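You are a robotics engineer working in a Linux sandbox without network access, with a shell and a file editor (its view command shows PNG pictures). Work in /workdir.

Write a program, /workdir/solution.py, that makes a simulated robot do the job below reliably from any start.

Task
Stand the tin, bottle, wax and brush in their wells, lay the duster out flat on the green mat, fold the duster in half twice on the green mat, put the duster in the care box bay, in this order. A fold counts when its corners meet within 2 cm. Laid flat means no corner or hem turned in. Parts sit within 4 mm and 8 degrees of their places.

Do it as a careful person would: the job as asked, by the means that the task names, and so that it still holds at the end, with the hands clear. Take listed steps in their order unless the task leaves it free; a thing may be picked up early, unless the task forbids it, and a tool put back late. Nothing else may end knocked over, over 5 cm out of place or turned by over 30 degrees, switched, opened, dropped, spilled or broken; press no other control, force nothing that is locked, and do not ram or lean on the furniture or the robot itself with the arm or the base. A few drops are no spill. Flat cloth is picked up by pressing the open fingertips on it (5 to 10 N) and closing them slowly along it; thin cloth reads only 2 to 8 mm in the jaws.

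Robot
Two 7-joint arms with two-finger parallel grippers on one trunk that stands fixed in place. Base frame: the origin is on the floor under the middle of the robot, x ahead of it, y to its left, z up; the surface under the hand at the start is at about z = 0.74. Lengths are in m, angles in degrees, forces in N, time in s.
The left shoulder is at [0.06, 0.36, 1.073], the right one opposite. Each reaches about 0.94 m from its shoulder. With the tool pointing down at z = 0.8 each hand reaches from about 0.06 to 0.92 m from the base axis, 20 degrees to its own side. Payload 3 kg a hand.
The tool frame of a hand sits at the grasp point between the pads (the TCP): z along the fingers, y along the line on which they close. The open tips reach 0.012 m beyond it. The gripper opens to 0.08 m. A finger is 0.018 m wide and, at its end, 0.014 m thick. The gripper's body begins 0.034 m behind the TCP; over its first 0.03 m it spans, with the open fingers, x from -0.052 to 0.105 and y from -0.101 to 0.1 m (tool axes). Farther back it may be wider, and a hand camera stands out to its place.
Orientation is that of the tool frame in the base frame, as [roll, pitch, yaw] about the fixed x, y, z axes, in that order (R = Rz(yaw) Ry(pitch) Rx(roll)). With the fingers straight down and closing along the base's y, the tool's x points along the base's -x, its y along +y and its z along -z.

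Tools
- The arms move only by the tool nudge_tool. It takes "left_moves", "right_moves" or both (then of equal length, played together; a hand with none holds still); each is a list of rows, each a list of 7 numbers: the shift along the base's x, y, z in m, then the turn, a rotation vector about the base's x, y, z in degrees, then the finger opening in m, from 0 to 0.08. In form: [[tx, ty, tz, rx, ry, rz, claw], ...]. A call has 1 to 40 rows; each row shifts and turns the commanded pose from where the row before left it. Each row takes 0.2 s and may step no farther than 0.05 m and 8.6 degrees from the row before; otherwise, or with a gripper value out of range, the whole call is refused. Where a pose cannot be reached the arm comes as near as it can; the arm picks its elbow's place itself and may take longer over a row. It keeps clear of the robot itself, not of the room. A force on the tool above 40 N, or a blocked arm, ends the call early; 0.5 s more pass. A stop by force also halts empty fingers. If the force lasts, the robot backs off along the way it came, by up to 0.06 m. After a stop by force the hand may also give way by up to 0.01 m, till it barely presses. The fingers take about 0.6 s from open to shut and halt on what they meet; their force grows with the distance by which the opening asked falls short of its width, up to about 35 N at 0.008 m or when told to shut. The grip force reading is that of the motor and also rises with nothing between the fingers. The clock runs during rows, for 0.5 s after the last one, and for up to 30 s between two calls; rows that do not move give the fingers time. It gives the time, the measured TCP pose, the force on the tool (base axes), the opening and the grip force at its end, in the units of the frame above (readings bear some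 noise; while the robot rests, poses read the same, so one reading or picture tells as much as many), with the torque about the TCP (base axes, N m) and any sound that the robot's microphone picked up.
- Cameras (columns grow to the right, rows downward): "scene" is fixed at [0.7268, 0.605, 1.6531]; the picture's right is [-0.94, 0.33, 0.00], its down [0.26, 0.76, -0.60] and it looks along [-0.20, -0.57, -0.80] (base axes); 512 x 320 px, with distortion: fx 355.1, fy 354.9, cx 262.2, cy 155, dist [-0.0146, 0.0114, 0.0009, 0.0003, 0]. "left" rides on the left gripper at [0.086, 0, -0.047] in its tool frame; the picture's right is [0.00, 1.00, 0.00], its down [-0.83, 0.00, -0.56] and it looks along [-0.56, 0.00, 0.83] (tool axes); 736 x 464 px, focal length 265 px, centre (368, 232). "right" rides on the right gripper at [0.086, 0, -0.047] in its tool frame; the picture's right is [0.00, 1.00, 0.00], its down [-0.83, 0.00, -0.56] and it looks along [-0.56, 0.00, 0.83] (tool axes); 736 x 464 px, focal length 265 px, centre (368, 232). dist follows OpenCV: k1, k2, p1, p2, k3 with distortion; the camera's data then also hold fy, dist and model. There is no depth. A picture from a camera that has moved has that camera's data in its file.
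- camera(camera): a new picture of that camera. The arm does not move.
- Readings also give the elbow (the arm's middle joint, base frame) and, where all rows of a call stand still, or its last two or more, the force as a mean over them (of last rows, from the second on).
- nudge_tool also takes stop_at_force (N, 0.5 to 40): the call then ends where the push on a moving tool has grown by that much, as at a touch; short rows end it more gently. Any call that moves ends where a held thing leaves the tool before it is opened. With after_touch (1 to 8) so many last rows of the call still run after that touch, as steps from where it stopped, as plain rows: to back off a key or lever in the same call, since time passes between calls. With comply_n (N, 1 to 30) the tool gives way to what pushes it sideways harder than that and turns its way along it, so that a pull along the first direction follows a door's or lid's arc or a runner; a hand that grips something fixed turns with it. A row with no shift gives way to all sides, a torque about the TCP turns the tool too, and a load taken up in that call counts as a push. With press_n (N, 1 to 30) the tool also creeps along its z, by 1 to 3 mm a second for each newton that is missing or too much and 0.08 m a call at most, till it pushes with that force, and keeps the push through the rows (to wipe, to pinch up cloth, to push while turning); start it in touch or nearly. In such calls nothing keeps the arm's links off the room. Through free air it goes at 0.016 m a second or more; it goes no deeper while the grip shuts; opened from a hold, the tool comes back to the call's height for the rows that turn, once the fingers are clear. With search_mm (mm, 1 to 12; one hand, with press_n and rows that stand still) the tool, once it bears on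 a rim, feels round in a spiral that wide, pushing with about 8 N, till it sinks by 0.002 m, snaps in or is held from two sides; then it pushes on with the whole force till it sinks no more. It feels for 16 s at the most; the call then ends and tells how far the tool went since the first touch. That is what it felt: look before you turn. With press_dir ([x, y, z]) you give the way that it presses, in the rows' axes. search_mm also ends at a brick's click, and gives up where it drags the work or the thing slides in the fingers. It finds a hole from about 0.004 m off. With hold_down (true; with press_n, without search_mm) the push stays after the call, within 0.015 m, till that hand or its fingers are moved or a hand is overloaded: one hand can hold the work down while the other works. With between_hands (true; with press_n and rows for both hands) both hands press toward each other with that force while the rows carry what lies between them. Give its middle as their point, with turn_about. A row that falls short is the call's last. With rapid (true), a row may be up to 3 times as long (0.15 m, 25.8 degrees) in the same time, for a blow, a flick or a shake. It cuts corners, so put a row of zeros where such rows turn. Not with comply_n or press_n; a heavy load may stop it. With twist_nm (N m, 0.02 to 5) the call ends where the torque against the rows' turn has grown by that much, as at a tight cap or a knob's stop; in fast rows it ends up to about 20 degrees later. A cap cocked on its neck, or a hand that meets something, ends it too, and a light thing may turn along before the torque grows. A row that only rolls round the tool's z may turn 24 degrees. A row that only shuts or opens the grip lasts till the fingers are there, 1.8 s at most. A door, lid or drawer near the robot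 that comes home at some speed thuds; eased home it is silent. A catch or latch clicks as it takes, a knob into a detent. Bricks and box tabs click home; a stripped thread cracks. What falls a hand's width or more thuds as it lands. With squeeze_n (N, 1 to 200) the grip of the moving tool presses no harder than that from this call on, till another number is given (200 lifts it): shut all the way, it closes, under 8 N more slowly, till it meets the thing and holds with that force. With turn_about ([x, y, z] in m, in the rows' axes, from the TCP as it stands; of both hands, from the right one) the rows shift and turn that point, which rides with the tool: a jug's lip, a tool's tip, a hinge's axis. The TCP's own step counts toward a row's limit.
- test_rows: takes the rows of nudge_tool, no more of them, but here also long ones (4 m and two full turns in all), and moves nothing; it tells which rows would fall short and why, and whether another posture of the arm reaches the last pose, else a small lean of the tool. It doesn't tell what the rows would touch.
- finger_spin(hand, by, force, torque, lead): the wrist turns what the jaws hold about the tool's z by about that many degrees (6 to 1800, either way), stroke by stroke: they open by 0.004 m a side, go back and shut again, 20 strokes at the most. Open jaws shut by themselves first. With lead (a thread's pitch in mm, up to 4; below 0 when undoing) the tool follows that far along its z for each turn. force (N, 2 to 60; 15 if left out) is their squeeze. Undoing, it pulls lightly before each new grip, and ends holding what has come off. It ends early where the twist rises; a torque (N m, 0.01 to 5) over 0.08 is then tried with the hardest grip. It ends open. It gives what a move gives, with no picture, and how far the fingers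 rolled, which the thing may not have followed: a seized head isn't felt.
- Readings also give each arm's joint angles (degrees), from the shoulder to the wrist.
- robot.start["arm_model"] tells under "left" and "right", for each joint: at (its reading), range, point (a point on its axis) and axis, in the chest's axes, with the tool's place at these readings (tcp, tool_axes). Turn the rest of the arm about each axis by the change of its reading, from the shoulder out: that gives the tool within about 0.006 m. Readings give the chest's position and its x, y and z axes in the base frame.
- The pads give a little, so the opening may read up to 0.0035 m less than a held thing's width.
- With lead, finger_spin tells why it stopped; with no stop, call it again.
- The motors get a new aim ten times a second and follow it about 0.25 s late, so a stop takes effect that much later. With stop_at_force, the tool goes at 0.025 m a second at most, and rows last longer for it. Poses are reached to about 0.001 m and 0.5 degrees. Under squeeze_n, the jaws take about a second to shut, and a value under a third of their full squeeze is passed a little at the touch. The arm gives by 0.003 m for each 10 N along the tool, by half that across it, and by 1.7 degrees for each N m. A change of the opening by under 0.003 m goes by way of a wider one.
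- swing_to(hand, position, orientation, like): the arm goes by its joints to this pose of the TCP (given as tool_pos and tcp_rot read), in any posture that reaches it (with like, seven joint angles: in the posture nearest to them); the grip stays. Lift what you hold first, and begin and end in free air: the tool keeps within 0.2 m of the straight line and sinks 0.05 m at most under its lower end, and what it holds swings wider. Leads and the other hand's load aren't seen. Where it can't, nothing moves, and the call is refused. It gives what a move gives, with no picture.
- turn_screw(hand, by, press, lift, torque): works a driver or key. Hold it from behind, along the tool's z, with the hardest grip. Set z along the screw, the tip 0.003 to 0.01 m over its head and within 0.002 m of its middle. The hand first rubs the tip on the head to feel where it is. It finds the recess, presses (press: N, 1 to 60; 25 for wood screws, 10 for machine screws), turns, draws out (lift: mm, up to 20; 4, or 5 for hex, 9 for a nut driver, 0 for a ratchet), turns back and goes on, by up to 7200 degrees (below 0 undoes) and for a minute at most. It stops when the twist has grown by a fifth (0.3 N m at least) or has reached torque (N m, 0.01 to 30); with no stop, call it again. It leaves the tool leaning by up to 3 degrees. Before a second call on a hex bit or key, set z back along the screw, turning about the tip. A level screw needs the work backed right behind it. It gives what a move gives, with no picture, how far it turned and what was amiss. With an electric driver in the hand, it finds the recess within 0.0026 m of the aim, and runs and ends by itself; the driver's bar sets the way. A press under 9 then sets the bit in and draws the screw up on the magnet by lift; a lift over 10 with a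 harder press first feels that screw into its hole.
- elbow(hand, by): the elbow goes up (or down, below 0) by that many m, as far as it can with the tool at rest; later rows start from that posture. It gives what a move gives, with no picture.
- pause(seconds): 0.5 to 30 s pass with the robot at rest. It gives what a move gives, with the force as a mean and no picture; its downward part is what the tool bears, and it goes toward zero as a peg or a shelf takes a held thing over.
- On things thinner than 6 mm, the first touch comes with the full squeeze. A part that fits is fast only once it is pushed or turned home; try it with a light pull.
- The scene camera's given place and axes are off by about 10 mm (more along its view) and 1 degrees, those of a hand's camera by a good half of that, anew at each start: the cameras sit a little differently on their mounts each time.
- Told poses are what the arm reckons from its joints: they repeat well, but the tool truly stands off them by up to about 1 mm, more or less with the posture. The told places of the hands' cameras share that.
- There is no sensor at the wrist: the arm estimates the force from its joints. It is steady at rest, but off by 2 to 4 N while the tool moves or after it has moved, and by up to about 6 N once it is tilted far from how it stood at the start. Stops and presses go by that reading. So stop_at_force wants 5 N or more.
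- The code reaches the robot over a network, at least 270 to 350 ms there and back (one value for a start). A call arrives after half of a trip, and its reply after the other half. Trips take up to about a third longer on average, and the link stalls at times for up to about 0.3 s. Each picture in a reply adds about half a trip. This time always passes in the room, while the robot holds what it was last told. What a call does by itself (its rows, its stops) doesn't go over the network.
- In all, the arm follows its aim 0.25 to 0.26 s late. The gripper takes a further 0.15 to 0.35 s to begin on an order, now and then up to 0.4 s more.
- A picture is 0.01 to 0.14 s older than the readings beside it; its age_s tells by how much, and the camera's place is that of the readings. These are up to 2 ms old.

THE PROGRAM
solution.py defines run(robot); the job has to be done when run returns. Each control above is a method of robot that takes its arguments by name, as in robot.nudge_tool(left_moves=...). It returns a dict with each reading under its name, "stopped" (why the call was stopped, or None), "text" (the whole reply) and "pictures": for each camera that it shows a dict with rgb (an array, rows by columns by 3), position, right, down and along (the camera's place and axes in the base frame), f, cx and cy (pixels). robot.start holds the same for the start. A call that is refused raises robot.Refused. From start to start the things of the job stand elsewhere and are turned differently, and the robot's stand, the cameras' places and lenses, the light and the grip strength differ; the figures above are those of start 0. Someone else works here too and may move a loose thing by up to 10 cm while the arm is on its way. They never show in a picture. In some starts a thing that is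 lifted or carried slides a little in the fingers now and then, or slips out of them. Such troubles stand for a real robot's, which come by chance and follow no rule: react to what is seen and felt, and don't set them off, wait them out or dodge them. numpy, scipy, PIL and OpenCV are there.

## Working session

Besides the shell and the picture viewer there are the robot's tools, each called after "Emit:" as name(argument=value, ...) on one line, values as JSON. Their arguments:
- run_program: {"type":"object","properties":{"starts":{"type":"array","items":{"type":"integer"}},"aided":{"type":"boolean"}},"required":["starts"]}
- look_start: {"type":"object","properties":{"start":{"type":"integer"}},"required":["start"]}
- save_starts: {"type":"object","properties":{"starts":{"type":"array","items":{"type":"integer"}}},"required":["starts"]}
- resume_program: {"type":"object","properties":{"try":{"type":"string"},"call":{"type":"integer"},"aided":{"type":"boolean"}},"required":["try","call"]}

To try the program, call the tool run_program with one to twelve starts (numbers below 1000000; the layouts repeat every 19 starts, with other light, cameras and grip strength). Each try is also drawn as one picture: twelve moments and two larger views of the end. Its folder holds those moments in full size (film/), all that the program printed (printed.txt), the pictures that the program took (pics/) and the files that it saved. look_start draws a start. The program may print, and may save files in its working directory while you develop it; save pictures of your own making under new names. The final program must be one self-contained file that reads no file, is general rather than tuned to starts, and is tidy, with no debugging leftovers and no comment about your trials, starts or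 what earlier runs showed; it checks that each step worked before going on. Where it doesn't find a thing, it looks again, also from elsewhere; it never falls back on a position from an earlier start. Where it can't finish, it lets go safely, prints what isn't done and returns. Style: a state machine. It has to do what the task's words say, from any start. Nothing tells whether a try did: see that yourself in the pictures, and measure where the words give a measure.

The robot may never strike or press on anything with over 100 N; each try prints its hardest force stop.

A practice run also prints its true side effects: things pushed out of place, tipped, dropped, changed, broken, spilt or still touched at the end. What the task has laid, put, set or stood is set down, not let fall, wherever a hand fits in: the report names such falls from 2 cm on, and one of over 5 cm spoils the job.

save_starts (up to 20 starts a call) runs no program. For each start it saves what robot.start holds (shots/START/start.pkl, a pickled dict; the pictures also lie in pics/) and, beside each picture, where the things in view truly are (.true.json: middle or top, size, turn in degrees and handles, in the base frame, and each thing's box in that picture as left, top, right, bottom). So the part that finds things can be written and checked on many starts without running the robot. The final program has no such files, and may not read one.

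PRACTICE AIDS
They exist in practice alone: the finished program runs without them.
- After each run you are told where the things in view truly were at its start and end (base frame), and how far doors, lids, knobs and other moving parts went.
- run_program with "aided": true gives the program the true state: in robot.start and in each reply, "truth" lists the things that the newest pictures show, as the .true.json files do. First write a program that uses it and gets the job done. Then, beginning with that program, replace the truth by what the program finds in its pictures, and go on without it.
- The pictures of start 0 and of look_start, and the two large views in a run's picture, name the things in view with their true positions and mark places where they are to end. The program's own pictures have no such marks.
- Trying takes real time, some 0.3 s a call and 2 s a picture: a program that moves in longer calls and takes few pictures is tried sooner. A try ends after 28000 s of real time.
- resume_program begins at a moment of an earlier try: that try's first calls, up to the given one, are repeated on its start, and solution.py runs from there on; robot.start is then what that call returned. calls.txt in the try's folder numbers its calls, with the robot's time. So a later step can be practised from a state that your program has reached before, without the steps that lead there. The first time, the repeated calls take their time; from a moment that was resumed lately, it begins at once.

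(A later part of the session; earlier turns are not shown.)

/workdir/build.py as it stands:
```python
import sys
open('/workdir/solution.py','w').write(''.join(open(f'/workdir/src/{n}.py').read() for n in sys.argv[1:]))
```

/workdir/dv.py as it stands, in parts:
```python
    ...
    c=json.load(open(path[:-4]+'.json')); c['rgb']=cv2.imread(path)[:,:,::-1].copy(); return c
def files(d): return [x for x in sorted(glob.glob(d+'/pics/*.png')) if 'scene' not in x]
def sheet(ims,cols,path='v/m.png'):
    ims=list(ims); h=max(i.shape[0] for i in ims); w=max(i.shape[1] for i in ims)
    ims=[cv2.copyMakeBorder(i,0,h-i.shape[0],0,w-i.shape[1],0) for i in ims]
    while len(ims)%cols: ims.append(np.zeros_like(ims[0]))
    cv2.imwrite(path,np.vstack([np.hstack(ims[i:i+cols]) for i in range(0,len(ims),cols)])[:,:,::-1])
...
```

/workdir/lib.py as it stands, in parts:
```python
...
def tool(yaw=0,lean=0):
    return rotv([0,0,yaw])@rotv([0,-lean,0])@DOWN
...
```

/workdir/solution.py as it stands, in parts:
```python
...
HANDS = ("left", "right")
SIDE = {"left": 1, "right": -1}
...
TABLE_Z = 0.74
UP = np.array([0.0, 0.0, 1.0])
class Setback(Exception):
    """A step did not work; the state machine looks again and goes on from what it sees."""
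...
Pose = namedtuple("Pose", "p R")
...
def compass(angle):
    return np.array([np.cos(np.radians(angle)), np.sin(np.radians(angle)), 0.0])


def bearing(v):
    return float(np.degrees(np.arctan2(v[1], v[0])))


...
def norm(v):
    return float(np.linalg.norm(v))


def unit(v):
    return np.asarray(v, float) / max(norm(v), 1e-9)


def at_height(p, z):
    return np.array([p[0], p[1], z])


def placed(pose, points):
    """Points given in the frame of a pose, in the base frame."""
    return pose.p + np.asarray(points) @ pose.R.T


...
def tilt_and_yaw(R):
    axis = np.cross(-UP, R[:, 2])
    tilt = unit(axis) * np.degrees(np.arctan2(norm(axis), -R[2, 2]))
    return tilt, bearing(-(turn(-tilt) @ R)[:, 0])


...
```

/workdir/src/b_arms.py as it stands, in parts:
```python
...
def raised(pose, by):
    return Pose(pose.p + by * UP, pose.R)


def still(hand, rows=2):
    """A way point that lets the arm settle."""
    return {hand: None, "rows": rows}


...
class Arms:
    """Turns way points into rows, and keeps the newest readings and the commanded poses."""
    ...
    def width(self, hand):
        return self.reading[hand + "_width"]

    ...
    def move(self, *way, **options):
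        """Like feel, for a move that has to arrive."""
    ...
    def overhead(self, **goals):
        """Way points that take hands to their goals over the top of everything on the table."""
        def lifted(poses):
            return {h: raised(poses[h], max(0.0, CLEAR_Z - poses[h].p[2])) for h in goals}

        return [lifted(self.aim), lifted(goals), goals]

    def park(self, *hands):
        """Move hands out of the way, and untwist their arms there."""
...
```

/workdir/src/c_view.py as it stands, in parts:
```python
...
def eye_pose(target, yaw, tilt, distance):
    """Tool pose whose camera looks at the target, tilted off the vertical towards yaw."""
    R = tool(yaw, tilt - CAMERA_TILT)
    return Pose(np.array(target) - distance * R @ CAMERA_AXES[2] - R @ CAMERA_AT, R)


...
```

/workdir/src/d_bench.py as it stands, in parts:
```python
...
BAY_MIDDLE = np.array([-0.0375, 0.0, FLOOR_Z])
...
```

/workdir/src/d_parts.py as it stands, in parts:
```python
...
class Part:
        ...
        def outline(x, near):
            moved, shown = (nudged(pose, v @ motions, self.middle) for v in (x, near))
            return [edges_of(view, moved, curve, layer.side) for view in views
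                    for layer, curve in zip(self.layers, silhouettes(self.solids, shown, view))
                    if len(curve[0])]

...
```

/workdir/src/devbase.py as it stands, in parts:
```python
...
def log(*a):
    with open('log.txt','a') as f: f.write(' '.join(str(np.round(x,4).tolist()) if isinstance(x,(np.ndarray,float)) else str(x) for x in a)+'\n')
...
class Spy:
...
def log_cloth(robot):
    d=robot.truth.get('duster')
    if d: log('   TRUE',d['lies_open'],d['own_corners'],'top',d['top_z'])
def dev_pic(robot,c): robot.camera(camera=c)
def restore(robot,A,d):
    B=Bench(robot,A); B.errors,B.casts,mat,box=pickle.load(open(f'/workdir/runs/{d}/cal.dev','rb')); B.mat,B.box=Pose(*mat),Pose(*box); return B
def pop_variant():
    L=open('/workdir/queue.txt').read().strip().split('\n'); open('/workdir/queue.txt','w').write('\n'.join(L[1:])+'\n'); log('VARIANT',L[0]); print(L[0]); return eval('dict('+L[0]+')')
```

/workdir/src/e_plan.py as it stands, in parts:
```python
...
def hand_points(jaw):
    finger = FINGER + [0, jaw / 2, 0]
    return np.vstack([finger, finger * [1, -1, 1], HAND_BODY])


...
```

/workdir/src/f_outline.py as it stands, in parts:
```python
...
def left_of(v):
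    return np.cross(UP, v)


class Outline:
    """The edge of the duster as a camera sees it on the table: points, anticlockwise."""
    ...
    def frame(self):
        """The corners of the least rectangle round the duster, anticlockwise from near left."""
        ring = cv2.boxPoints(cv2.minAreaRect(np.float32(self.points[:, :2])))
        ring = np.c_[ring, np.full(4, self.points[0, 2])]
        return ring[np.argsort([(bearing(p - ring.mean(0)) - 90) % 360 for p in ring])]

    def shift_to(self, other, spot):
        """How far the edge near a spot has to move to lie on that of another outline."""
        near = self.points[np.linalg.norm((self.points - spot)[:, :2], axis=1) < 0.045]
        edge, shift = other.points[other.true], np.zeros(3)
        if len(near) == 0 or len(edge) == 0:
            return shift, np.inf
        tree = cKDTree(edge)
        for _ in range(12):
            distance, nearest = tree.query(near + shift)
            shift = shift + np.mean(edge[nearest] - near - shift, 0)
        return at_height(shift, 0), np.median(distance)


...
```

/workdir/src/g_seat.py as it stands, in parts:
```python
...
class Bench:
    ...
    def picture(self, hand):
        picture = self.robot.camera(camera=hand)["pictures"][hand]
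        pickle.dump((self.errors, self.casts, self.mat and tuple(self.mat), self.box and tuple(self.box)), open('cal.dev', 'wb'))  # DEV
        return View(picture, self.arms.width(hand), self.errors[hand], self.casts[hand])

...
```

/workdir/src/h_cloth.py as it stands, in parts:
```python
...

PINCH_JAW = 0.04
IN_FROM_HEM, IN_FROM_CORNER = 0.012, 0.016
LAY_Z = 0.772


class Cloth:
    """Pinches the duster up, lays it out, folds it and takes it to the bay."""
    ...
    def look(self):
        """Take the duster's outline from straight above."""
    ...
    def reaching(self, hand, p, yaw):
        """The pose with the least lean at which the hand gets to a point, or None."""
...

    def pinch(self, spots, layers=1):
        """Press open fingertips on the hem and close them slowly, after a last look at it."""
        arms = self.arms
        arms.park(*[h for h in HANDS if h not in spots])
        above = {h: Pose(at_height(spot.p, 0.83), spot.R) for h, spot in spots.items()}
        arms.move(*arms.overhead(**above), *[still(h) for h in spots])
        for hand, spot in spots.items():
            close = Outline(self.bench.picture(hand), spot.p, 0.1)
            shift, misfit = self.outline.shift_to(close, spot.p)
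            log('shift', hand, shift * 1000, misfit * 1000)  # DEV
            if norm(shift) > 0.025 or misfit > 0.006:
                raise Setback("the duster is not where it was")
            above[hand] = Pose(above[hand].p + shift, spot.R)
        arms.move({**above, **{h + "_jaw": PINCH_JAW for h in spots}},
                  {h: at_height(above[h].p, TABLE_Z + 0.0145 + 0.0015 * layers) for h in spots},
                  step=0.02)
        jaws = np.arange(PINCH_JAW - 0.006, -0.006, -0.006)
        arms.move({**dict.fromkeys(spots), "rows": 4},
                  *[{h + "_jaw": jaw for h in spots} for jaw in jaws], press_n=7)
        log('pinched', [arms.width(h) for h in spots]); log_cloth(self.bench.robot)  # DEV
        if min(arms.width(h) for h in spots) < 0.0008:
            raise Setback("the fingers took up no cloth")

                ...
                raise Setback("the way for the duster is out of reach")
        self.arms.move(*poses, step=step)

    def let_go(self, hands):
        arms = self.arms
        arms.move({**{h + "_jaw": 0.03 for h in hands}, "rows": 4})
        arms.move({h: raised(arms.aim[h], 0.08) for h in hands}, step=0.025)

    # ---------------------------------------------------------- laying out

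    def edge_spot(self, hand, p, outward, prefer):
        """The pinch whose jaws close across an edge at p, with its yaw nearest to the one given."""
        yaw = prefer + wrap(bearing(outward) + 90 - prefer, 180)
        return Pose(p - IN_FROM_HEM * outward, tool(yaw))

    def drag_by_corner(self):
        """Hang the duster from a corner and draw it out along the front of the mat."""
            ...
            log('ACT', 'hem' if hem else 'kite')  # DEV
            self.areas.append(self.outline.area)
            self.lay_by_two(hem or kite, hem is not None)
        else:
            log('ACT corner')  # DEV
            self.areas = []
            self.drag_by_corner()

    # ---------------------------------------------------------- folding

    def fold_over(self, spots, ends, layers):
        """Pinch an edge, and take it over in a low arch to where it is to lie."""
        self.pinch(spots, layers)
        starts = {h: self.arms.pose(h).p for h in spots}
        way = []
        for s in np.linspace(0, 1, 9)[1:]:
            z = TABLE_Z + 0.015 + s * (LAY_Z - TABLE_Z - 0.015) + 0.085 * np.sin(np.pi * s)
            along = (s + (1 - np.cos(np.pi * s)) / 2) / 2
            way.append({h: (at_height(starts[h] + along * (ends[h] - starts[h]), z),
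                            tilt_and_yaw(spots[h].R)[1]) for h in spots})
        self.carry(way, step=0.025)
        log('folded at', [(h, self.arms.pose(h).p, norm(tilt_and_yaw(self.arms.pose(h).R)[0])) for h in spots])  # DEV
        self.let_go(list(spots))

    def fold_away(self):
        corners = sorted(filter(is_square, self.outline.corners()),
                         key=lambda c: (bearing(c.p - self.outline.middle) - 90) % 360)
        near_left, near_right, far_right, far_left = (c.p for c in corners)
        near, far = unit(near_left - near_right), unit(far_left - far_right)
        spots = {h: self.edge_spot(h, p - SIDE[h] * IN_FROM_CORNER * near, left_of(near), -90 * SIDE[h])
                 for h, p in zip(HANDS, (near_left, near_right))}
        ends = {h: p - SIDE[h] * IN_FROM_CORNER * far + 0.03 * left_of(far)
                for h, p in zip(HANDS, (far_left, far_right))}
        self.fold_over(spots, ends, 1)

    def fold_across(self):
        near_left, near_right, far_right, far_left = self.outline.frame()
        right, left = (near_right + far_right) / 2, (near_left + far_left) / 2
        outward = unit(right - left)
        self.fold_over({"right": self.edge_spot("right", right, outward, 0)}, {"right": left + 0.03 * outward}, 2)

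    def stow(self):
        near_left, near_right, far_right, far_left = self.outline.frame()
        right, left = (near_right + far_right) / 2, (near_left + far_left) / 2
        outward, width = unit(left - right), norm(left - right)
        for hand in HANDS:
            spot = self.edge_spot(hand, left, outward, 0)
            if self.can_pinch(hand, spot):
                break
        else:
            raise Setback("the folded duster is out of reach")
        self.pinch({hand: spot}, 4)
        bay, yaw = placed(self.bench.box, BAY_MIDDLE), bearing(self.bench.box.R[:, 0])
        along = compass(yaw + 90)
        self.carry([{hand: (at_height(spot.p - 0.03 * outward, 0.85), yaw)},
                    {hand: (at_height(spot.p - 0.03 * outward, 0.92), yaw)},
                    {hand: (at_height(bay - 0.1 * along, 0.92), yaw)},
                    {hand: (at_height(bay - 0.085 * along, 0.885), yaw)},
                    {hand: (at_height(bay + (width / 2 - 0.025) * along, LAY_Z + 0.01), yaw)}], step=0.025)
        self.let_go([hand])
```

Emit:
resume_program(try="011_start9", call=60, aided=true)

```text
start 9: the program ran to its end; ended at 203 s after 7 calls; force stops 0; side effects: care cloth is still touched; picture: runs/014_start9/film.png
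truly, at the start (base frame, m): dubbin tin middle [0.49, 0.147, 0.754], turned -65.0 degrees; oil bottle middle [0.472, 0.238, 0.779], turned -149.0 degrees; wax block middle [0.578, 0.203, 0.757], turned 14.0 degrees; horsehair brush middle [0.536, -0.051, 0.757], turned -78.0 degrees; duster middle [0.676, -0.336, 0.756], its own corners [[0.683, -0.201, 0.745], [0.684, -0.308, 0.741], [0.772, -0.44, 0.741], [0.565, -0.34, 0.741]], 33% lying open; green mat top [0.678, -0.28, 0.74], turned -90.0 degrees; care box bay top [0.691, 0.045, 0.746], turned -90.0 degrees; order box lid flap middle [0.698, 0.387, 0.741], turned to 0.0 degrees (shut 90.0, open 0.0); wooden care box middle [0.728, 0.045, 0.753], turned -90.0 degrees; order box right lid wing middle [0.589, 0.488, 0.741], turned to 0.0 degrees (shut 90.0, open 0.0); order box lid middle [0.698, 0.491, 0.741], turned to 0.0 degrees (shut 90.0, open 0.0)
truly, at the end (base frame, m): dubbin tin middle [0.49, 0.147, 0.754], turned -65.0 degrees; oil bottle middle [0.472, 0.238, 0.779], turned -149.0 degrees; wax block middle [0.578, 0.203, 0.757], turned 14.0 degrees; horsehair brush middle [0.536, -0.051, 0.757], turned -78.0 degrees; duster middle [0.72, -0.246, 0.758], its own corners [[0.781, -0.111, 0.743], [0.773, -0.401, 0.741], [0.781, -0.332, 0.83], [0.782, -0.118, 0.758]], 44% lying open; green mat top [0.678, -0.28, 0.74], turned -90.0 degrees; care box bay top [0.691, 0.045, 0.746], turned -90.0 degrees; pocket panel middle [0.768, -0.595, 0.759], turned -90.0 degrees; order box right back ear middle [0.58, 0.6, 0.741], turned to 0.0 degrees (shut 90.0, open 0.0); ring tab middle [0.963, -0.517, 0.759], turned -90.0 degrees; flap panel middle [0.858, -0.595, 0.759], turned -90.0 degrees; order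 box right lid wing middle [0.589, 0.488, 0.741], turned to 0.0 degrees (shut 90.0, open 0.0); wooden care box middle [0.728, 0.045, 0.753], turned -90.0 degrees; panel rest middle [0.873, -0.595, 0.748], turned -90.0 degrees; order box right side middle [0.58, 0.711, 0.741], turned to 0.0 degrees (shut 90.0, open 0.0); cat badge middle [0.96, -0.595, 0.759], turned -90.0 degrees
truly, parts that move: order box lid flap turns from 90 (shut) to 0 (open) degrees: 0 at the start, 0 to 0 on the way, 0 at the end; order box right lid wing turns from 90 (shut) to 0 (open) degrees: 0 at the start, 0 to 0 on the way, 0 at the end; order box lid turns from 90 (shut) to 0 (open) degrees: 0 at the start, 0 to 0 on the way, 0 at the end; order box right back ear turns from 90 (shut) to 0 (open) degrees: 0 at the start, 0 to 0 on the way, 0 at the end; order box right side turns from 90 (shut) to 0 (open) degrees: 0 at the start, 0 to 0 on the way, 0 at the end; order box back wall turns from 90 (shut) to 0 (open) degrees: -0 at the start, -0 to -0 on the way, -0 at the end; order box right front ear turns from 90 (shut) to 0 (open) degrees: -0 at the start, -0 to -0 on the way, -0 at the end
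inset=0.038,jaw=0.04,press=8,end=0.05
left behind
```

Emit:
resume_program(try="011_start9", call=60, aided=true)

```text
start 9: the program ran to its end; ended at 209 s after 7 calls; force stops 0; side effects: care cloth is still touched; picture: runs/015_start9/film.png
truly, at the start (base frame, m): dubbin tin middle [0.49, 0.147, 0.754], turned -65.0 degrees; oil bottle middle [0.472, 0.238, 0.779], turned -149.0 degrees; wax block middle [0.578, 0.203, 0.757], turned 14.0 degrees; horsehair brush middle [0.536, -0.051, 0.757], turned -78.0 degrees; duster middle [0.676, -0.336, 0.756], its own corners [[0.683, -0.201, 0.745], [0.684, -0.308, 0.741], [0.772, -0.44, 0.741], [0.565, -0.34, 0.741]], 33% lying open; green mat top [0.678, -0.28, 0.74], turned -90.0 degrees; care box bay top [0.691, 0.045, 0.746], turned -90.0 degrees; order box lid flap middle [0.698, 0.387, 0.741], turned to 0.0 degrees (shut 90.0, open 0.0); wooden care box middle [0.728, 0.045, 0.753], turned -90.0 degrees; order box right lid wing middle [0.589, 0.488, 0.741], turned to 0.0 degrees (shut 90.0, open 0.0); order box lid middle [0.698, 0.491, 0.741], turned to 0.0 degrees (shut 90.0, open 0.0)
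truly, at the end (base frame, m): dubbin tin middle [0.49, 0.147, 0.754], turned -65.0 degrees; oil bottle middle [0.472, 0.238, 0.779], turned -149.0 degrees; wax block middle [0.578, 0.203, 0.757], turned 14.0 degrees; horsehair brush middle [0.536, -0.051, 0.757], turned -78.0 degrees; duster middle [0.719, -0.254, 0.752], its own corners [[0.782, -0.116, 0.742], [0.771, -0.408, 0.741], [0.769, -0.267, 0.814], [0.783, -0.123, 0.758]], 46% lying open; green mat top [0.678, -0.28, 0.74], turned -90.0 degrees; care box bay top [0.691, 0.045, 0.746], turned -90.0 degrees; pocket panel middle [0.768, -0.595, 0.759], turned -90.0 degrees; ring tab middle [0.963, -0.517, 0.759], turned -90.0 degrees; flap panel middle [0.858, -0.595, 0.759], turned -90.0 degrees; order box right back ear middle [0.58, 0.6, 0.741], turned to 0.0 degrees (shut 90.0, open 0.0); panel rest middle [0.873, -0.595, 0.748], turned -90.0 degrees; order box right lid wing middle [0.589, 0.488, 0.741], turned to 0.0 degrees (shut 90.0, open 0.0); order box right side middle [0.58, 0.711, 0.741], turned to 0.0 degrees (shut 90.0, open 0.0); wooden care box middle [0.728, 0.045, 0.753], turned -90.0 degrees; cat badge middle [0.96, -0.595, 0.759], turned -90.0 degrees
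truly, parts that move: order box lid flap turns from 90 (shut) to 0 (open) degrees: 0 at the start, 0 to 0 on the way, 0 at the end; order box right lid wing turns from 90 (shut) to 0 (open) degrees: 0 at the start, 0 to 0 on the way, 0 at the end; order box lid turns from 90 (shut) to 0 (open) degrees: 0 at the start, 0 to 0 on the way, 0 at the end; order box right back ear turns from 90 (shut) to 0 (open) degrees: 0 at the start, 0 to 0 on the way, 0 at the end; order box right side turns from 90 (shut) to 0 (open) degrees: 0 at the start, 0 to 0 on the way, 0 at the end; order box back wall turns from 90 (shut) to 0 (open) degrees: -0 at the start, -0 to -0 on the way, -0 at the end; order box right front ear turns from 90 (shut) to 0 (open) degrees: -0 at the start, -0 to -0 on the way, -0 at the end
inset=0.012,jaw=0.04,press=8,lean=2.5,z=0.755
left behind
```

Emit:
resume_program(try="011_start9", call=60, aided=true)

```text
start 9: the program ran to its end; ended at 205 s after 7 calls; force stops 0; side effects: care cloth is still touched; picture: runs/016_start9/film.png
truly, at the start (base frame, m): dubbin tin middle [0.49, 0.147, 0.754], turned -65.0 degrees; oil bottle middle [0.472, 0.238, 0.779], turned -149.0 degrees; wax block middle [0.578, 0.203, 0.757], turned 14.0 degrees; horsehair brush middle [0.536, -0.051, 0.757], turned -78.0 degrees; duster middle [0.676, -0.336, 0.756], its own corners [[0.683, -0.201, 0.745], [0.684, -0.308, 0.741], [0.772, -0.44, 0.741], [0.565, -0.34, 0.741]], 33% lying open; green mat top [0.678, -0.28, 0.74], turned -90.0 degrees; care box bay top [0.691, 0.045, 0.746], turned -90.0 degrees; order box lid flap middle [0.698, 0.387, 0.741], turned to 0.0 degrees (shut 90.0, open 0.0); wooden care box middle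 [0.728, 0.045, 0.753], turned -90.0 degrees; order box right lid wing middle [0.589, 0.488, 0.741], turned to 0.0 degrees (shut 90.0, open 0.0); order box lid middle [0.698, 0.491, 0.741], turned to 0.0 degrees (shut 90.0, open 0.0)
truly, at the end (base frame, m): dubbin tin middle [0.49, 0.147, 0.754], turned -65.0 degrees; oil bottle middle [0.472, 0.238, 0.779], turned -149.0 degrees; wax block middle [0.578, 0.203, 0.757], turned 14.0 degrees; horsehair brush middle [0.536, -0.051, 0.757], turned -78.0 degrees; duster middle [0.719, -0.24, 0.756], its own corners [[0.782, -0.106, 0.742], [0.771, -0.399, 0.741], [0.749, -0.334, 0.811], [0.783, -0.111, 0.758]], 43% lying open; green mat top [0.678, -0.28, 0.74], turned -90.0 degrees; care box bay top [0.691, 0.045, 0.746], turned -90.0 degrees; pocket panel middle [0.768, -0.595, 0.759], turned -90.0 degrees; ring tab middle [0.963, -0.517, 0.759], turned -90.0 degrees; order box right back ear middle [0.58, 0.6, 0.741], turned to 0.0 degrees (shut 90.0, open 0.0); flap panel middle [0.858, -0.595, 0.759], turned -90.0 degrees; panel rest middle [0.873, -0.595, 0.748], turned -90.0 degrees; order box right lid wing middle [0.589, 0.488, 0.741], turned to 0.0 degrees (shut 90.0, open 0.0); order box right side middle [0.58, 0.711, 0.741], turned to 0.0 degrees (shut 90.0, open 0.0); wooden care box middle [0.728, 0.045, 0.753], turned -90.0 degrees; order box back wall middle [0.698, 0.599, 0.741], turned to -0.0 degrees (shut 90.0, open 0.0)
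truly, parts that move: order box lid flap turns from 90 (shut) to 0 (open) degrees: 0 at the start, 0 to 0 on the way, 0 at the end; order box right lid wing turns from 90 (shut) to 0 (open) degrees: 0 at the start, 0 to 0 on the way, 0 at the end; order box lid turns from 90 (shut) to 0 (open) degrees: 0 at the start, 0 to 0 on the way, 0 at the end; order box right back ear turns from 90 (shut) to 0 (open) degrees: 0 at the start, 0 to 0 on the way, 0 at the end; order box right side turns from 90 (shut) to 0 (open) degrees: 0 at the start, 0 to 0 on the way, 0 at the end; order box back wall turns from 90 (shut) to 0 (open) degrees: -0 at the start, -0 to -0 on the way, -0 at the end; order box right front ear turns from 90 (shut) to 0 (open) degrees: -0 at the start, -0 to -0 on the way, -0 at the end
inset=0.014,jaw=0.04,press=8,yaw=90
left behind
```

```bash
cd /workdir; for r in 014 015 016; do grep -E 'VAR|pinched|LIFT|TRUE' runs/${r}_start9/log.txt | cut -c1-220 ; done; cat > mm.py <<'EOF'
# mm.py scale cols run:ids ... : sheet of pictures from several runs (ids: python slice or comma list)
from dv import *
sc=float(sys.argv[1]); cols=int(sys.argv[2]); ims=[]
for a in sys.argv[3:]:
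    r,sel=a.split('=');  d=sorted(glob.glob(f'runs/{r}*'))[0] if '_' not in r else 'runs/'+r
    f=sorted(glob.glob(d+'/pics/*.png'))
    f=eval('f['+sel+']') if ':' in sel else [x for x in f if int(os.path.basename(x).split('_')[0]) in map(int,sel.split(','))]
    for x in f:
        im=cv2.resize(cv2.imread(x)[:,:,::-1],(int(736*sc),int(464*sc)),interpolation=cv2.INTER_AREA); cv2.putText(im,r+'/'+os.path.basename(x)[:-4],(4,16),0,0.5,(255,255,0),1,cv2.LINE_AA); ims.append(im)
sheet(ims,cols)
EOF
python3 mm.py 0.5 5 014=-5: 015=-5: 016=-5:
```

```text
VARIANT inset=0.038,jaw=0.04,press=8,end=0.05
   TRUE 0.51 [[0.783, -0.106, 0.742], [0.773, -0.399, 0.741], [0.787, -0.4, 0.745], [0.783, -0.111, 0.758]] top 0.758
pinched 0.0023 0.7538
   TRUE 0.5 [[0.781, -0.111, 0.743], [0.77, -0.398, 0.741], [0.784, -0.407, 0.747], [0.782, -0.118, 0.758]] top 0.758
LIFTED 0.0023
   TRUE 0.44 [[0.781, -0.111, 0.743], [0.773, -0.401, 0.741], [0.784, -0.329, 0.83], [0.782, -0.118, 0.758]] top 0.841
VARIANT inset=0.012,jaw=0.04,press=8,lean=2.5,z=0.755
   TRUE 0.51 [[0.783, -0.106, 0.742], [0.773, -0.399, 0.741], [0.787, -0.4, 0.745], [0.783, -0.111, 0.758]] top 0.758
pinched 0.0058 0.7535
   TRUE 0.5 [[0.782, -0.116, 0.742], [0.765, -0.404, 0.741], [0.788, -0.411, 0.75], [0.783, -0.123, 0.758]] top 0.758
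LIFTED 0.002
   TRUE 0.46 [[0.782, -0.116, 0.742], [0.771, -0.408, 0.741], [0.783, -0.275, 0.821], [0.783, -0.123, 0.758]] top 0.84
VARIANT inset=0.014,jaw=0.04,press=8,yaw=90
   TRUE 0.51 [[0.783, -0.106, 0.742], [0.773, -0.399, 0.741], [0.787, -0.4, 0.745], [0.783, -0.111, 0.758]] top 0.758
pinched 0.0046 0.754
   TRUE 0.49 [[0.782, -0.106, 0.742], [0.768, -0.401, 0.741], [0.772, -0.401, 0.749], [0.783, -0.112, 0.758]] top 0.758
LIFTED 0.0023
   TRUE 0.43 [[0.782, -0.106, 0.742], [0.771, -0.399, 0.741], [0.747, -0.334, 0.812], [0.783, -0.111, 0.758]] top 0.84
```

View /workdir/v/m.png

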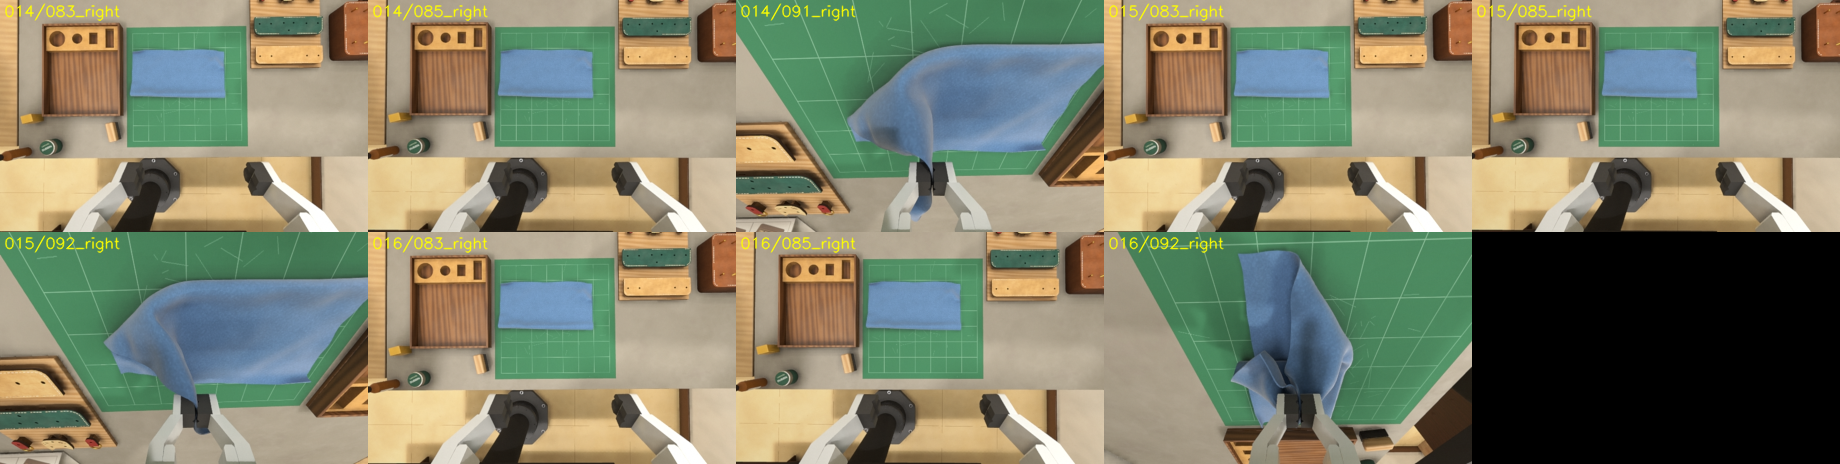

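```bash
cd /workdir; cat > queue.txt <<'EOF'
inset=0.026,jaw=0.06,press=8,lean=2,z=0.7555,end=0.055
inset=0.052,jaw=0.07,press=8,end=0.08
EOF
```

```text
(no output)
```

Emit:
resume_program(try="011_start9", call=60, aided=true)

```text
start 9: the program ran to its end; ended at 220 s after 16 calls; force stops 0; side effects: none; picture: runs/017_start9/film.png
truly, at the start (base frame, m): dubbin tin middle [0.49, 0.147, 0.754], turned -65.0 degrees; oil bottle middle [0.472, 0.238, 0.779], turned -149.0 degrees; wax block middle [0.578, 0.203, 0.757], turned 14.0 degrees; horsehair brush middle [0.536, -0.051, 0.757], turned -78.0 degrees; duster middle [0.676, -0.336, 0.756], its own corners [[0.683, -0.201, 0.745], [0.684, -0.308, 0.741], [0.772, -0.44, 0.741], [0.565, -0.34, 0.741]], 33% lying open; green mat top [0.678, -0.28, 0.74], turned -90.0 degrees; care box bay top [0.691, 0.045, 0.746], turned -90.0 degrees; order box lid flap middle [0.698, 0.387, 0.741], turned to 0.0 degrees (shut 90.0, open 0.0); wooden care box middle [0.728, 0.045, 0.753], turned -90.0 degrees; order box right lid wing middle [0.589, 0.488, 0.741], turned to 0.0 degrees (shut 90.0, open 0.0); order box lid middle [0.698, 0.491, 0.741], turned to 0.0 degrees (shut 90.0, open 0.0)
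truly, at the end (base frame, m): dubbin tin middle [0.49, 0.147, 0.754], turned -65.0 degrees; oil bottle middle [0.472, 0.238, 0.779], turned -149.0 degrees; wax block middle [0.578, 0.203, 0.757], turned 14.0 degrees; horsehair brush middle [0.536, -0.051, 0.757], turned -78.0 degrees; duster middle [0.719, -0.185, 0.746], its own corners [[0.781, -0.126, 0.741], [0.774, -0.116, 0.758], [0.798, -0.102, 0.743], [0.796, -0.13, 0.741]], 29% lying open; green mat top [0.678, -0.28, 0.74], turned -90.0 degrees; care box bay top [0.691, 0.045, 0.746], turned -90.0 degrees; order box right back ear middle [0.58, 0.6, 0.741], turned to 0.0 degrees (shut 90.0, open 0.0); order box right lid wing middle [0.589, 0.488, 0.741], turned to 0.0 degrees (shut 90.0, open 0.0); order box right side middle [0.58, 0.711, 0.741], turned to 0.0 degrees (shut 90.0, open 0.0); order box back wall middle [0.698, 0.599, 0.741], turned to -0.0 degrees (shut 90.0, open 0.0); order box right front ear middle [0.58, 0.823, 0.741], turned to -0.0 degrees (shut 90.0, open 0.0); order box lid middle [0.698, 0.491, 0.741], turned to 0.0 degrees (shut 90.0, open 0.0); order box middle [0.698, 0.711, 0.741], turned 180.0 degrees
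truly, parts that move: order box lid flap turns from 90 (shut) to 0 (open) degrees: 0 at the start, 0 to 0 on the way, 0 at the end; order box right lid wing turns from 90 (shut) to 0 (open) degrees: 0 at the start, 0 to 0 on the way, 0 at the end; order box lid turns from 90 (shut) to 0 (open) degrees: 0 at the start, 0 to 0 on the way, 0 at the end; order box right back ear turns from 90 (shut) to 0 (open) degrees: 0 at the start, 0 to 0 on the way, 0 at the end; order box right side turns from 90 (shut) to 0 (open) degrees: 0 at the start, 0 to 0 on the way, 0 at the end; order box back wall turns from 90 (shut) to 0 (open) degrees: -0 at the start, -0 to -0 on the way, -0 at the end; order box right front ear turns from 90 (shut) to 0 (open) degrees: -0 at the start, -0 to -0 on the way, -0 at the end
inset=0.026,jaw=0.06,press=8,lean=2,z=0.7555,end=0.055
```

Emit:
resume_program(try="011_start9", call=60, aided=true)

```text
start 9: the program ran to its end; ended at 224 s after 16 calls; force stops 0; side effects: none; picture: runs/018_start9/film.png
truly, at the start (base frame, m): dubbin tin middle [0.49, 0.147, 0.754], turned -65.0 degrees; oil bottle middle [0.472, 0.238, 0.779], turned -149.0 degrees; wax block middle [0.578, 0.203, 0.757], turned 14.0 degrees; horsehair brush middle [0.536, -0.051, 0.757], turned -78.0 degrees; duster middle [0.676, -0.336, 0.756], its own corners [[0.683, -0.201, 0.745], [0.684, -0.308, 0.741], [0.772, -0.44, 0.741], [0.565, -0.34, 0.741]], 33% lying open; green mat top [0.678, -0.28, 0.74], turned -90.0 degrees; care box bay top [0.691, 0.045, 0.746], turned -90.0 degrees; order box lid flap middle [0.698, 0.387, 0.741], turned to 0.0 degrees (shut 90.0, open 0.0); wooden care box middle [0.728, 0.045, 0.753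], turned -90.0 degrees; order box right lid wing middle [0.589, 0.488, 0.741], turned to 0.0 degrees (shut 90.0, open 0.0); order box lid middle [0.698, 0.491, 0.741], turned to 0.0 degrees (shut 90.0, open 0.0)
truly, at the end (base frame, m): dubbin tin middle [0.49, 0.147, 0.754], turned -65.0 degrees; oil bottle middle [0.472, 0.238, 0.779], turned -149.0 degrees; wax block middle [0.578, 0.203, 0.757], turned 14.0 degrees; horsehair brush middle [0.536, -0.051, 0.757], turned -78.0 degrees; duster middle [0.719, -0.193, 0.747], its own corners [[0.782, -0.126, 0.742], [0.776, -0.196, 0.748], [0.794, -0.181, 0.761], [0.796, -0.136, 0.749]], 24% lying open; green mat top [0.678, -0.28, 0.74], turned -90.0 degrees; care box bay top [0.691, 0.045, 0.746], turned -90.0 degrees; order box right back ear middle [0.58, 0.6, 0.741], turned to 0.0 degrees (shut 90.0, open 0.0); order box right lid wing middle [0.589, 0.488, 0.741], turned to 0.0 degrees (shut 90.0, open 0.0); order box right side middle [0.58, 0.711, 0.741], turned to 0.0 degrees (shut 90.0, open 0.0); order box back wall middle [0.698, 0.599, 0.741], turned to -0.0 degrees (shut 90.0, open 0.0); order box right front ear middle [0.58, 0.823, 0.741], turned to -0.0 degrees (shut 90.0, open 0.0); order box lid middle [0.698, 0.491, 0.741], turned to 0.0 degrees (shut 90.0, open 0.0); order box middle [0.698, 0.711, 0.741], turned 180.0 degrees
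truly, parts that move: order box lid flap turns from 90 (shut) to 0 (open) degrees: 0 at the start, 0 to 0 on the way, 0 at the end; order box right lid wing turns from 90 (shut) to 0 (open) degrees: 0 at the start, 0 to 0 on the way, 0 at the end; order box lid turns from 90 (shut) to 0 (open) degrees: 0 at the start, 0 to 0 on the way, 0 at the end; order box right back ear turns from 90 (shut) to 0 (open) degrees: 0 at the start, 0 to 0 on the way, 0 at the end; order box right side turns from 90 (shut) to 0 (open) degrees: 0 at the start, 0 to 0 on the way, 0 at the end; order box back wall turns from 90 (shut) to 0 (open) degrees: -0 at the start, -0 to -0 on the way, -0 at the end; order box right front ear turns from 90 (shut) to 0 (open) degrees: -0 at the start, -0 to -0 on the way, -0 at the end
inset=0.052,jaw=0.07,press=8,end=0.08
```

```bash
cd /workdir; for r in 017 018; do grep -E 'VAR|pinched|LIFT|TRUE' runs/${r}_start9/log.txt | cut -c1-220 ; done; python3 mm.py 0.5 5 017=-5: 018=-5:
```

```text
VARIANT inset=0.026,jaw=0.06,press=8,lean=2,z=0.7555,end=0.055
   TRUE 0.51 [[0.783, -0.106, 0.742], [0.773, -0.399, 0.741], [0.787, -0.4, 0.745], [0.783, -0.111, 0.758]] top 0.758
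pinched 0.0058 0.7548
   TRUE 0.48 [[0.781, -0.127, 0.743], [0.752, -0.408, 0.741], [0.776, -0.417, 0.762], [0.782, -0.133, 0.758]] top 0.767
LIFTED 0.0038
   TRUE 0.36 [[0.781, -0.127, 0.743], [0.75, -0.33, 0.827], [0.774, -0.339, 0.842], [0.782, -0.133, 0.758]] top 0.85
   TRUE 0.24 [[0.781, -0.126, 0.742], [0.744, -0.183, 0.767], [0.783, -0.185, 0.775], [0.791, -0.132, 0.754]] top 0.786
   TRUE 0.25 [[0.781, -0.126, 0.741], [0.773, -0.162, 0.765], [0.8, -0.132, 0.776], [0.796, -0.131, 0.745]] top 0.782
   TRUE 0.29 [[0.781, -0.126, 0.741], [0.774, -0.116, 0.758], [0.798, -0.102, 0.743], [0.796, -0.13, 0.741]] top 0.774
VARIANT inset=0.052,jaw=0.07,press=8,end=0.08
   TRUE 0.51 [[0.783, -0.106, 0.742], [0.773, -0.399, 0.741], [0.787, -0.4, 0.745], [0.783, -0.111, 0.758]] top 0.758
pinched 0.0046 0.7537
   TRUE 0.45 [[0.782, -0.126, 0.743], [0.769, -0.39, 0.741], [0.757, -0.406, 0.741], [0.784, -0.136, 0.758]] top 0.771
LIFTED 0.0041
   TRUE 0.35 [[0.782, -0.126, 0.743], [0.766, -0.312, 0.794], [0.755, -0.34, 0.81], [0.784, -0.136, 0.758]] top 0.854
   TRUE 0.24 [[0.782, -0.126, 0.743], [0.773, -0.206, 0.747], [0.765, -0.222, 0.75], [0.791, -0.137, 0.757]] top 0.79
   TRUE 0.24 [[0.782, -0.126, 0.743], [0.774, -0.204, 0.747], [0.785, -0.21, 0.747], [0.794, -0.137, 0.754]] top 0.781
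   TRUE 0.24 [[0.782, -0.126, 0.742], [0.776, -0.196, 0.748], [0.794, -0.181, 0.761], [0.796, -0.136, 0.749]] top 0.772
```

View /workdir/v/m.png

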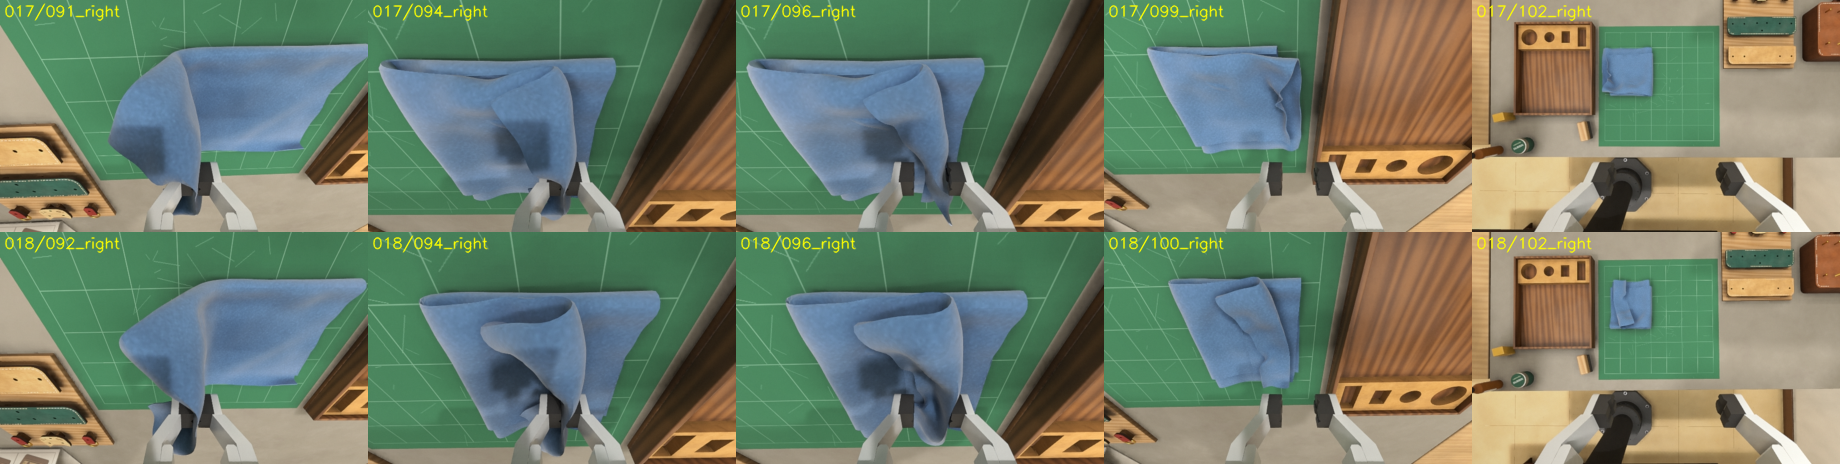

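```bash
cd /workdir
python3 - <<'EOF'
s=open('src/h_cloth.py').read()
a=s.index('    # ---------------------------------------------------------- folding')
s=s[:a]+'''    # ---------------------------------------------------------- folding

    def fold_over(self, bite, edges, targets, outward, yaws):
        """Pinch an edge, and take it over in a low arch to its targets on the opposite edge."""
        arms = self.arms
        spots = {h: self.edge_spot(p, outward, yaws[h], bite) for h, p in edges.items()}
        self.pinch(spots, bite)
        starts = {h: arms.pose(h).p for h in spots}
        yaws = {h: tilt_and_yaw(spots[h].R)[1] for h in spots}

        def arch(shares, slides):
            """The pinch has drawn the duster along, and has gathered as much again in the jaws."""
            ends = {h: targets[h] + slides[h] + (bite.inset + slides[h] @ outward + V.get('extra', 0.007)) * outward
                    for h in spots}
            return [{h: (at_height(starts[h] + (s + (1 - np.cos(np.pi * s)) / 2) / 2 * (ends[h] - starts[h]),
                                   TOUCH_Z + 0.004 + 0.012 * s + 0.085 * np.sin(np.pi * s)), yaws[h])
                     for h in spots} for s in shares]

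        slides = dict.fromkeys(spots, 0.3 * bite.jaw * outward)
        self.carry(arch((0.125, 0.25), slides), bite, 0.025)
        self.carry(arch((0.375, 0.5, 0.6), slides), bite, 0.025)
        for hand in spots:
            close = Outline(self.bench.picture(hand), targets[hand], 0.14)
            shift, misfit = self.outline.shift_to(close, targets[hand], slides[hand], 0.045 if len(spots) > 1 else 0.09)
            log('slide', hand, shift * 1000, misfit * 1000, arms.width(hand)); log_cloth(self.bench.robot)  # DEV
            if misfit < 0.003:
                slides[hand] = shift
        self.carry(arch((0.75, 0.875, 1), slides), bite, 0.025)
        dev_pic(self.bench.robot, 'right'); log_cloth(self.bench.robot)  # DEV
        self.let_go(spots, -outward, 2 * bite.layers, V.get('sweep', 0.055))

    def fold_away(self):
        corners = sorted(filter(is_square, self.outline.corners()),
                         key=lambda c: (bearing(c.p - self.outline.middle) - 90) % 360)
        near_left, near_right, far_right, far_left = (c.p for c in corners)
        near, far = unit(near_left - near_right), unit(far_left - far_right)
        self.fold_over(HEM_BITE,
                       {h: p - SIDE[h] * IN_FROM_CORNER * near for h, p in zip(HANDS, (near_left, near_right))},
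                       {h: p - SIDE[h] * IN_FROM_CORNER * far for h, p in zip(HANDS, (far_left, far_right))},
                       left_of(near), {h: -90 * SIDE[h] for h in HANDS})

    def fold_across(self):
        near_left, near_right, far_right, far_left = self.outline.frame()
        s = V.get('s', 0.5)
        right, left = near_right + s * (far_right - near_right), near_left + s * (far_left - near_left)
        self.fold_over(V.get('bite2', DOUBLE_BITE), {"right": right}, {"right": left}, unit(right - left), {"right": 0})

    def stow(self):
        near_left, near_right, far_right, far_left = self.outline.frame()
        s = V.get('ss', 0.5)
        spine, hems = near_right + s * (far_right - near_right), near_left + s * (far_left - near_left)
        outward, bite = unit(spine - hems), V.get('bite4', SPINE_BITE)
        spot = self.edge_spot(spine, outward, 0, bite)
        self.pinch({"right": spot}, bite)
        length = norm(spine - hems) - bite.inset - 0.01
        bay, yaw = placed(self.bench.box, BAY_MIDDLE), bearing(self.bench.box.R[:, 0])
        along = compass(yaw + 90)

        def arch(foot, towards, yaw, angles):
            return [{"right": (foot + length * (1 - a) * towards + (0.016 + (length + 0.005) * a ** 0.8) * UP, yaw)} for a in angles]

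        up = arch(at_height(spot.p - length * outward, TABLE_Z), outward, tilt_and_yaw(spot.R)[1], (0.2, 0.4, 0.6, 0.8, 1.0))
        down = arch(bay + (norm(spine - hems) / 2 - 0.005) * along, -along, yaw, (1.0, 0.8, 0.6, 0.4, 0.2, 0.04))
        over = [{"right": (point["right"][0] + 0.045 * UP, point["right"][1])} for point in (up[-1], down[0])]
        self.carry(up + over[:1], bite, 0.025)
        dev_pic(self.bench.robot, 'scene'); log('hanging', self.arms.width('right')); log_cloth(self.bench.robot)  # DEV
        self.carry(over[1:] + down, bite, 0.025)
        dev_pic(self.bench.robot, 'right'); log_cloth(self.bench.robot)  # DEV
        self.let_go(["right"])
'''
s=s.replace('''PINCH_JAW = 0.04
IN_FROM_HEM, IN_FROM_CORNER = 0.012, 0.016
LAY_Z = 0.772
''','''# How to pinch an edge: the opening, the TCP's way in from the edge, the lean that keeps the outer
# finger down, the layers under the fingers and the least width that tells they are all held.
Bite = namedtuple("Bite", "jaw inset lean layers least")
HEM_BITE = Bite(0.04, 0.012, 0, 1, 0.0008)
DOUBLE_BITE = Bite(0.06, 0.026, 2, 2, 0.003)
SPINE_BITE = Bite(0.05, 0.018, 2, 4, 0.0015)
IN_FROM_CORNER = 0.016
TOUCH_Z, LAY_Z = TABLE_Z + 0.0125, 0.77
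V = {}  # DEV
''')
a=s.index('    def pinch(self'); b=s.index('    # ---------------------------------------------------------- laying out')
s=s[:a]+'''    def pinch(self, spots, bite):
        """Press open fingertips on the hem and close them slowly, after a last look at it."""
        arms = self.arms
        arms.park(*[h for h in HANDS if h not in spots])
        above = {h: Pose(at_height(spot.p, 0.83), spot.R) for h, spot in spots.items()}
        arms.move(*arms.overhead(**above), *[still(h) for h in spots])
        for hand, spot in spots.items():
            close = Outline(self.bench.picture(hand), spot.p, 0.1)
            shift, misfit = self.outline.shift_to(close, spot.p)
            log('shift', hand, shift * 1000, misfit * 1000)  # DEV
            if norm(shift) > 0.025 or misfit > 0.006:
                raise Setback("the duster is not where it was")
            above[hand] = Pose(above[hand].p + shift, spot.R)
        arms.move({**above, **{h + "_jaw": bite.jaw for h in spots}},
                  {h: at_height(above[h].p, TOUCH_Z + 0.0015 + 0.0008 * bite.layers) for h in spots},
                  step=0.02)
        jaws = np.arange(bite.jaw - 0.006, -0.006, -0.006)
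        arms.move({**dict.fromkeys(spots), "rows": 3},
                  *[{h + "_jaw": jaw for h in spots} for jaw in jaws],
                  {**dict.fromkeys(spots), "rows": 2}, press_n=8)
        log('pinched', [arms.width(h) for h in spots]); log_cloth(self.bench.robot)  # DEV
        if min(arms.width(h) for h in spots) < 0.0008:
            raise Setback("the fingers took up no cloth")

    def carry(self, way, bite, step=0.035):
        """Go through way points that map hands to a point and a yaw, leaning as needed."""
        arms, poses = self.arms, []
        for point in way:
            poses.append({h: self.reaching(h, *point[h]) for h in point})
            if any(pose is None for pose in poses[-1].values()):
                raise Setback("the way for the duster is out of reach")
        arms.move(*poses, step=step)
        for hand in way[-1]:
            arms.aim[hand] = arms.pose(hand)
            if arms.width(hand) < bite.least:
                raise Setback("the duster is not fully in the jaws")

    def let_go(self, hands, ahead=None, layers=1, sweep=0.045):
        """Open the jaws, and stroke the edge that they held out flat."""
        arms = self.arms
        arms.move({**{h + "_jaw": V.get('open', 0.025) for h in hands}, "rows": 4})
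        if ahead is not None:
            dev_pic(self.bench.robot, 'right'); log_cloth(self.bench.robot)  # DEV
            way = [{h: self.skimming(h, arms.aim[h].p + s * ahead, layers) for h in hands} for s in (0, sweep)]
            arms.move(*way, step=0.015)
        arms.move({h: raised(arms.aim[h], 0.08) for h in hands}, step=0.025)
        dev_pic(self.bench.robot, 'right'); log_cloth(self.bench.robot)  # DEV

    def skimming(self, hand, p, layers):
        """The pose at which the fingertips just clear so many layers of cloth."""
        pose = self.reaching(hand, at_height(p, LAY_Z - 0.008), tilt_and_yaw(self.arms.aim[hand].R)[1]) or self.arms.aim[hand]
        lowest = placed(pose, hand_points(0.025))[:, 2].min()
        return raised(pose, TABLE_Z + V.get('skim', 0.003) + 0.001 * layers - lowest)

'''+s[b:]
s=s.replace('''    def edge_spot(self, hand, p, outward, prefer):''','''    def edge_spot(self, p, outward, prefer, bite=HEM_BITE):''').replace("return Pose(p - IN_FROM_HEM * outward, tool(yaw))","return Pose(p - bite.inset * outward, tool(yaw, bite.lean, bearing(-outward)))")
open('src/h_cloth.py','w').write(s)
s=open('src/f_outline.py').read()
s=s.replace('''def shift_to(self, other, spot):''','''def shift_to(self, other, spot, shift=np.zeros(3), radius=0.045):''').replace("axis=1) < 0.045]\n        edge, shift = other.points[other.true], np.zeros(3)","axis=1) < radius]\n        edge = other.points[other.true]")
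s=s.replace('''            shift = shift + np.mean(edge[nearest] - near - shift, 0)''','''            weights = 1 / (1 + (distance / max(2 * np.median(distance), 0.002)) ** 2) ** 2
            shift = shift + np.average(edge[nearest] - near - shift, 0, weights)''').replace("range(12):\n            distance","range(30):\n            distance")
open('src/f_outline.py','w').write(s)
EOF
cat > src/exp6.py <<'EOF'


def run(robot):
    robot=Spy(robot); A=Arms(robot); V.update(pop_variant()); B=restore(robot,A,V.get('cal','011_start9')); C=Cloth(B)
    for act in V['do'].split():
        C.look(); log('ACT',act); getattr(C,act)()
    if 'stow' in V['do']: B.look('left',eye_pose(B.box.p-[0.12,0,0],180,0,0.36)); log_cloth(robot)
    else: C.look()
EOF
python3 - <<'EOF'
s=open('/workdir/src/devbase.py').read()
s=s.replace("""    if d: log('   TRUE',d['lies_open'],d['own_corners'],'top',d['top_z'])""","""    if d:
        c=np.array(d['own_corners']); D=np.linalg.norm(c[:,None]-c,axis=2)*1e3
        log('   TRUE',d['lies_open'],d['own_corners'],'top',d['top_z'],'' if np.sort(D.ravel())[7]>60 else f'all {D.max():.0f}' if D.max()<100 else f'pairs {np.sort(D.ravel())[4:8:2].round()}')""")
open('/workdir/src/devbase.py','w').write(s)
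EOF
python3 build.py a_head b_arms c_view d_bench d_parts e_plan f_outline devbase g_seat h_cloth exp6
cat > queue.txt <<'EOF'
do='fold_across stow'
EOF
```

```text
(no output)
```

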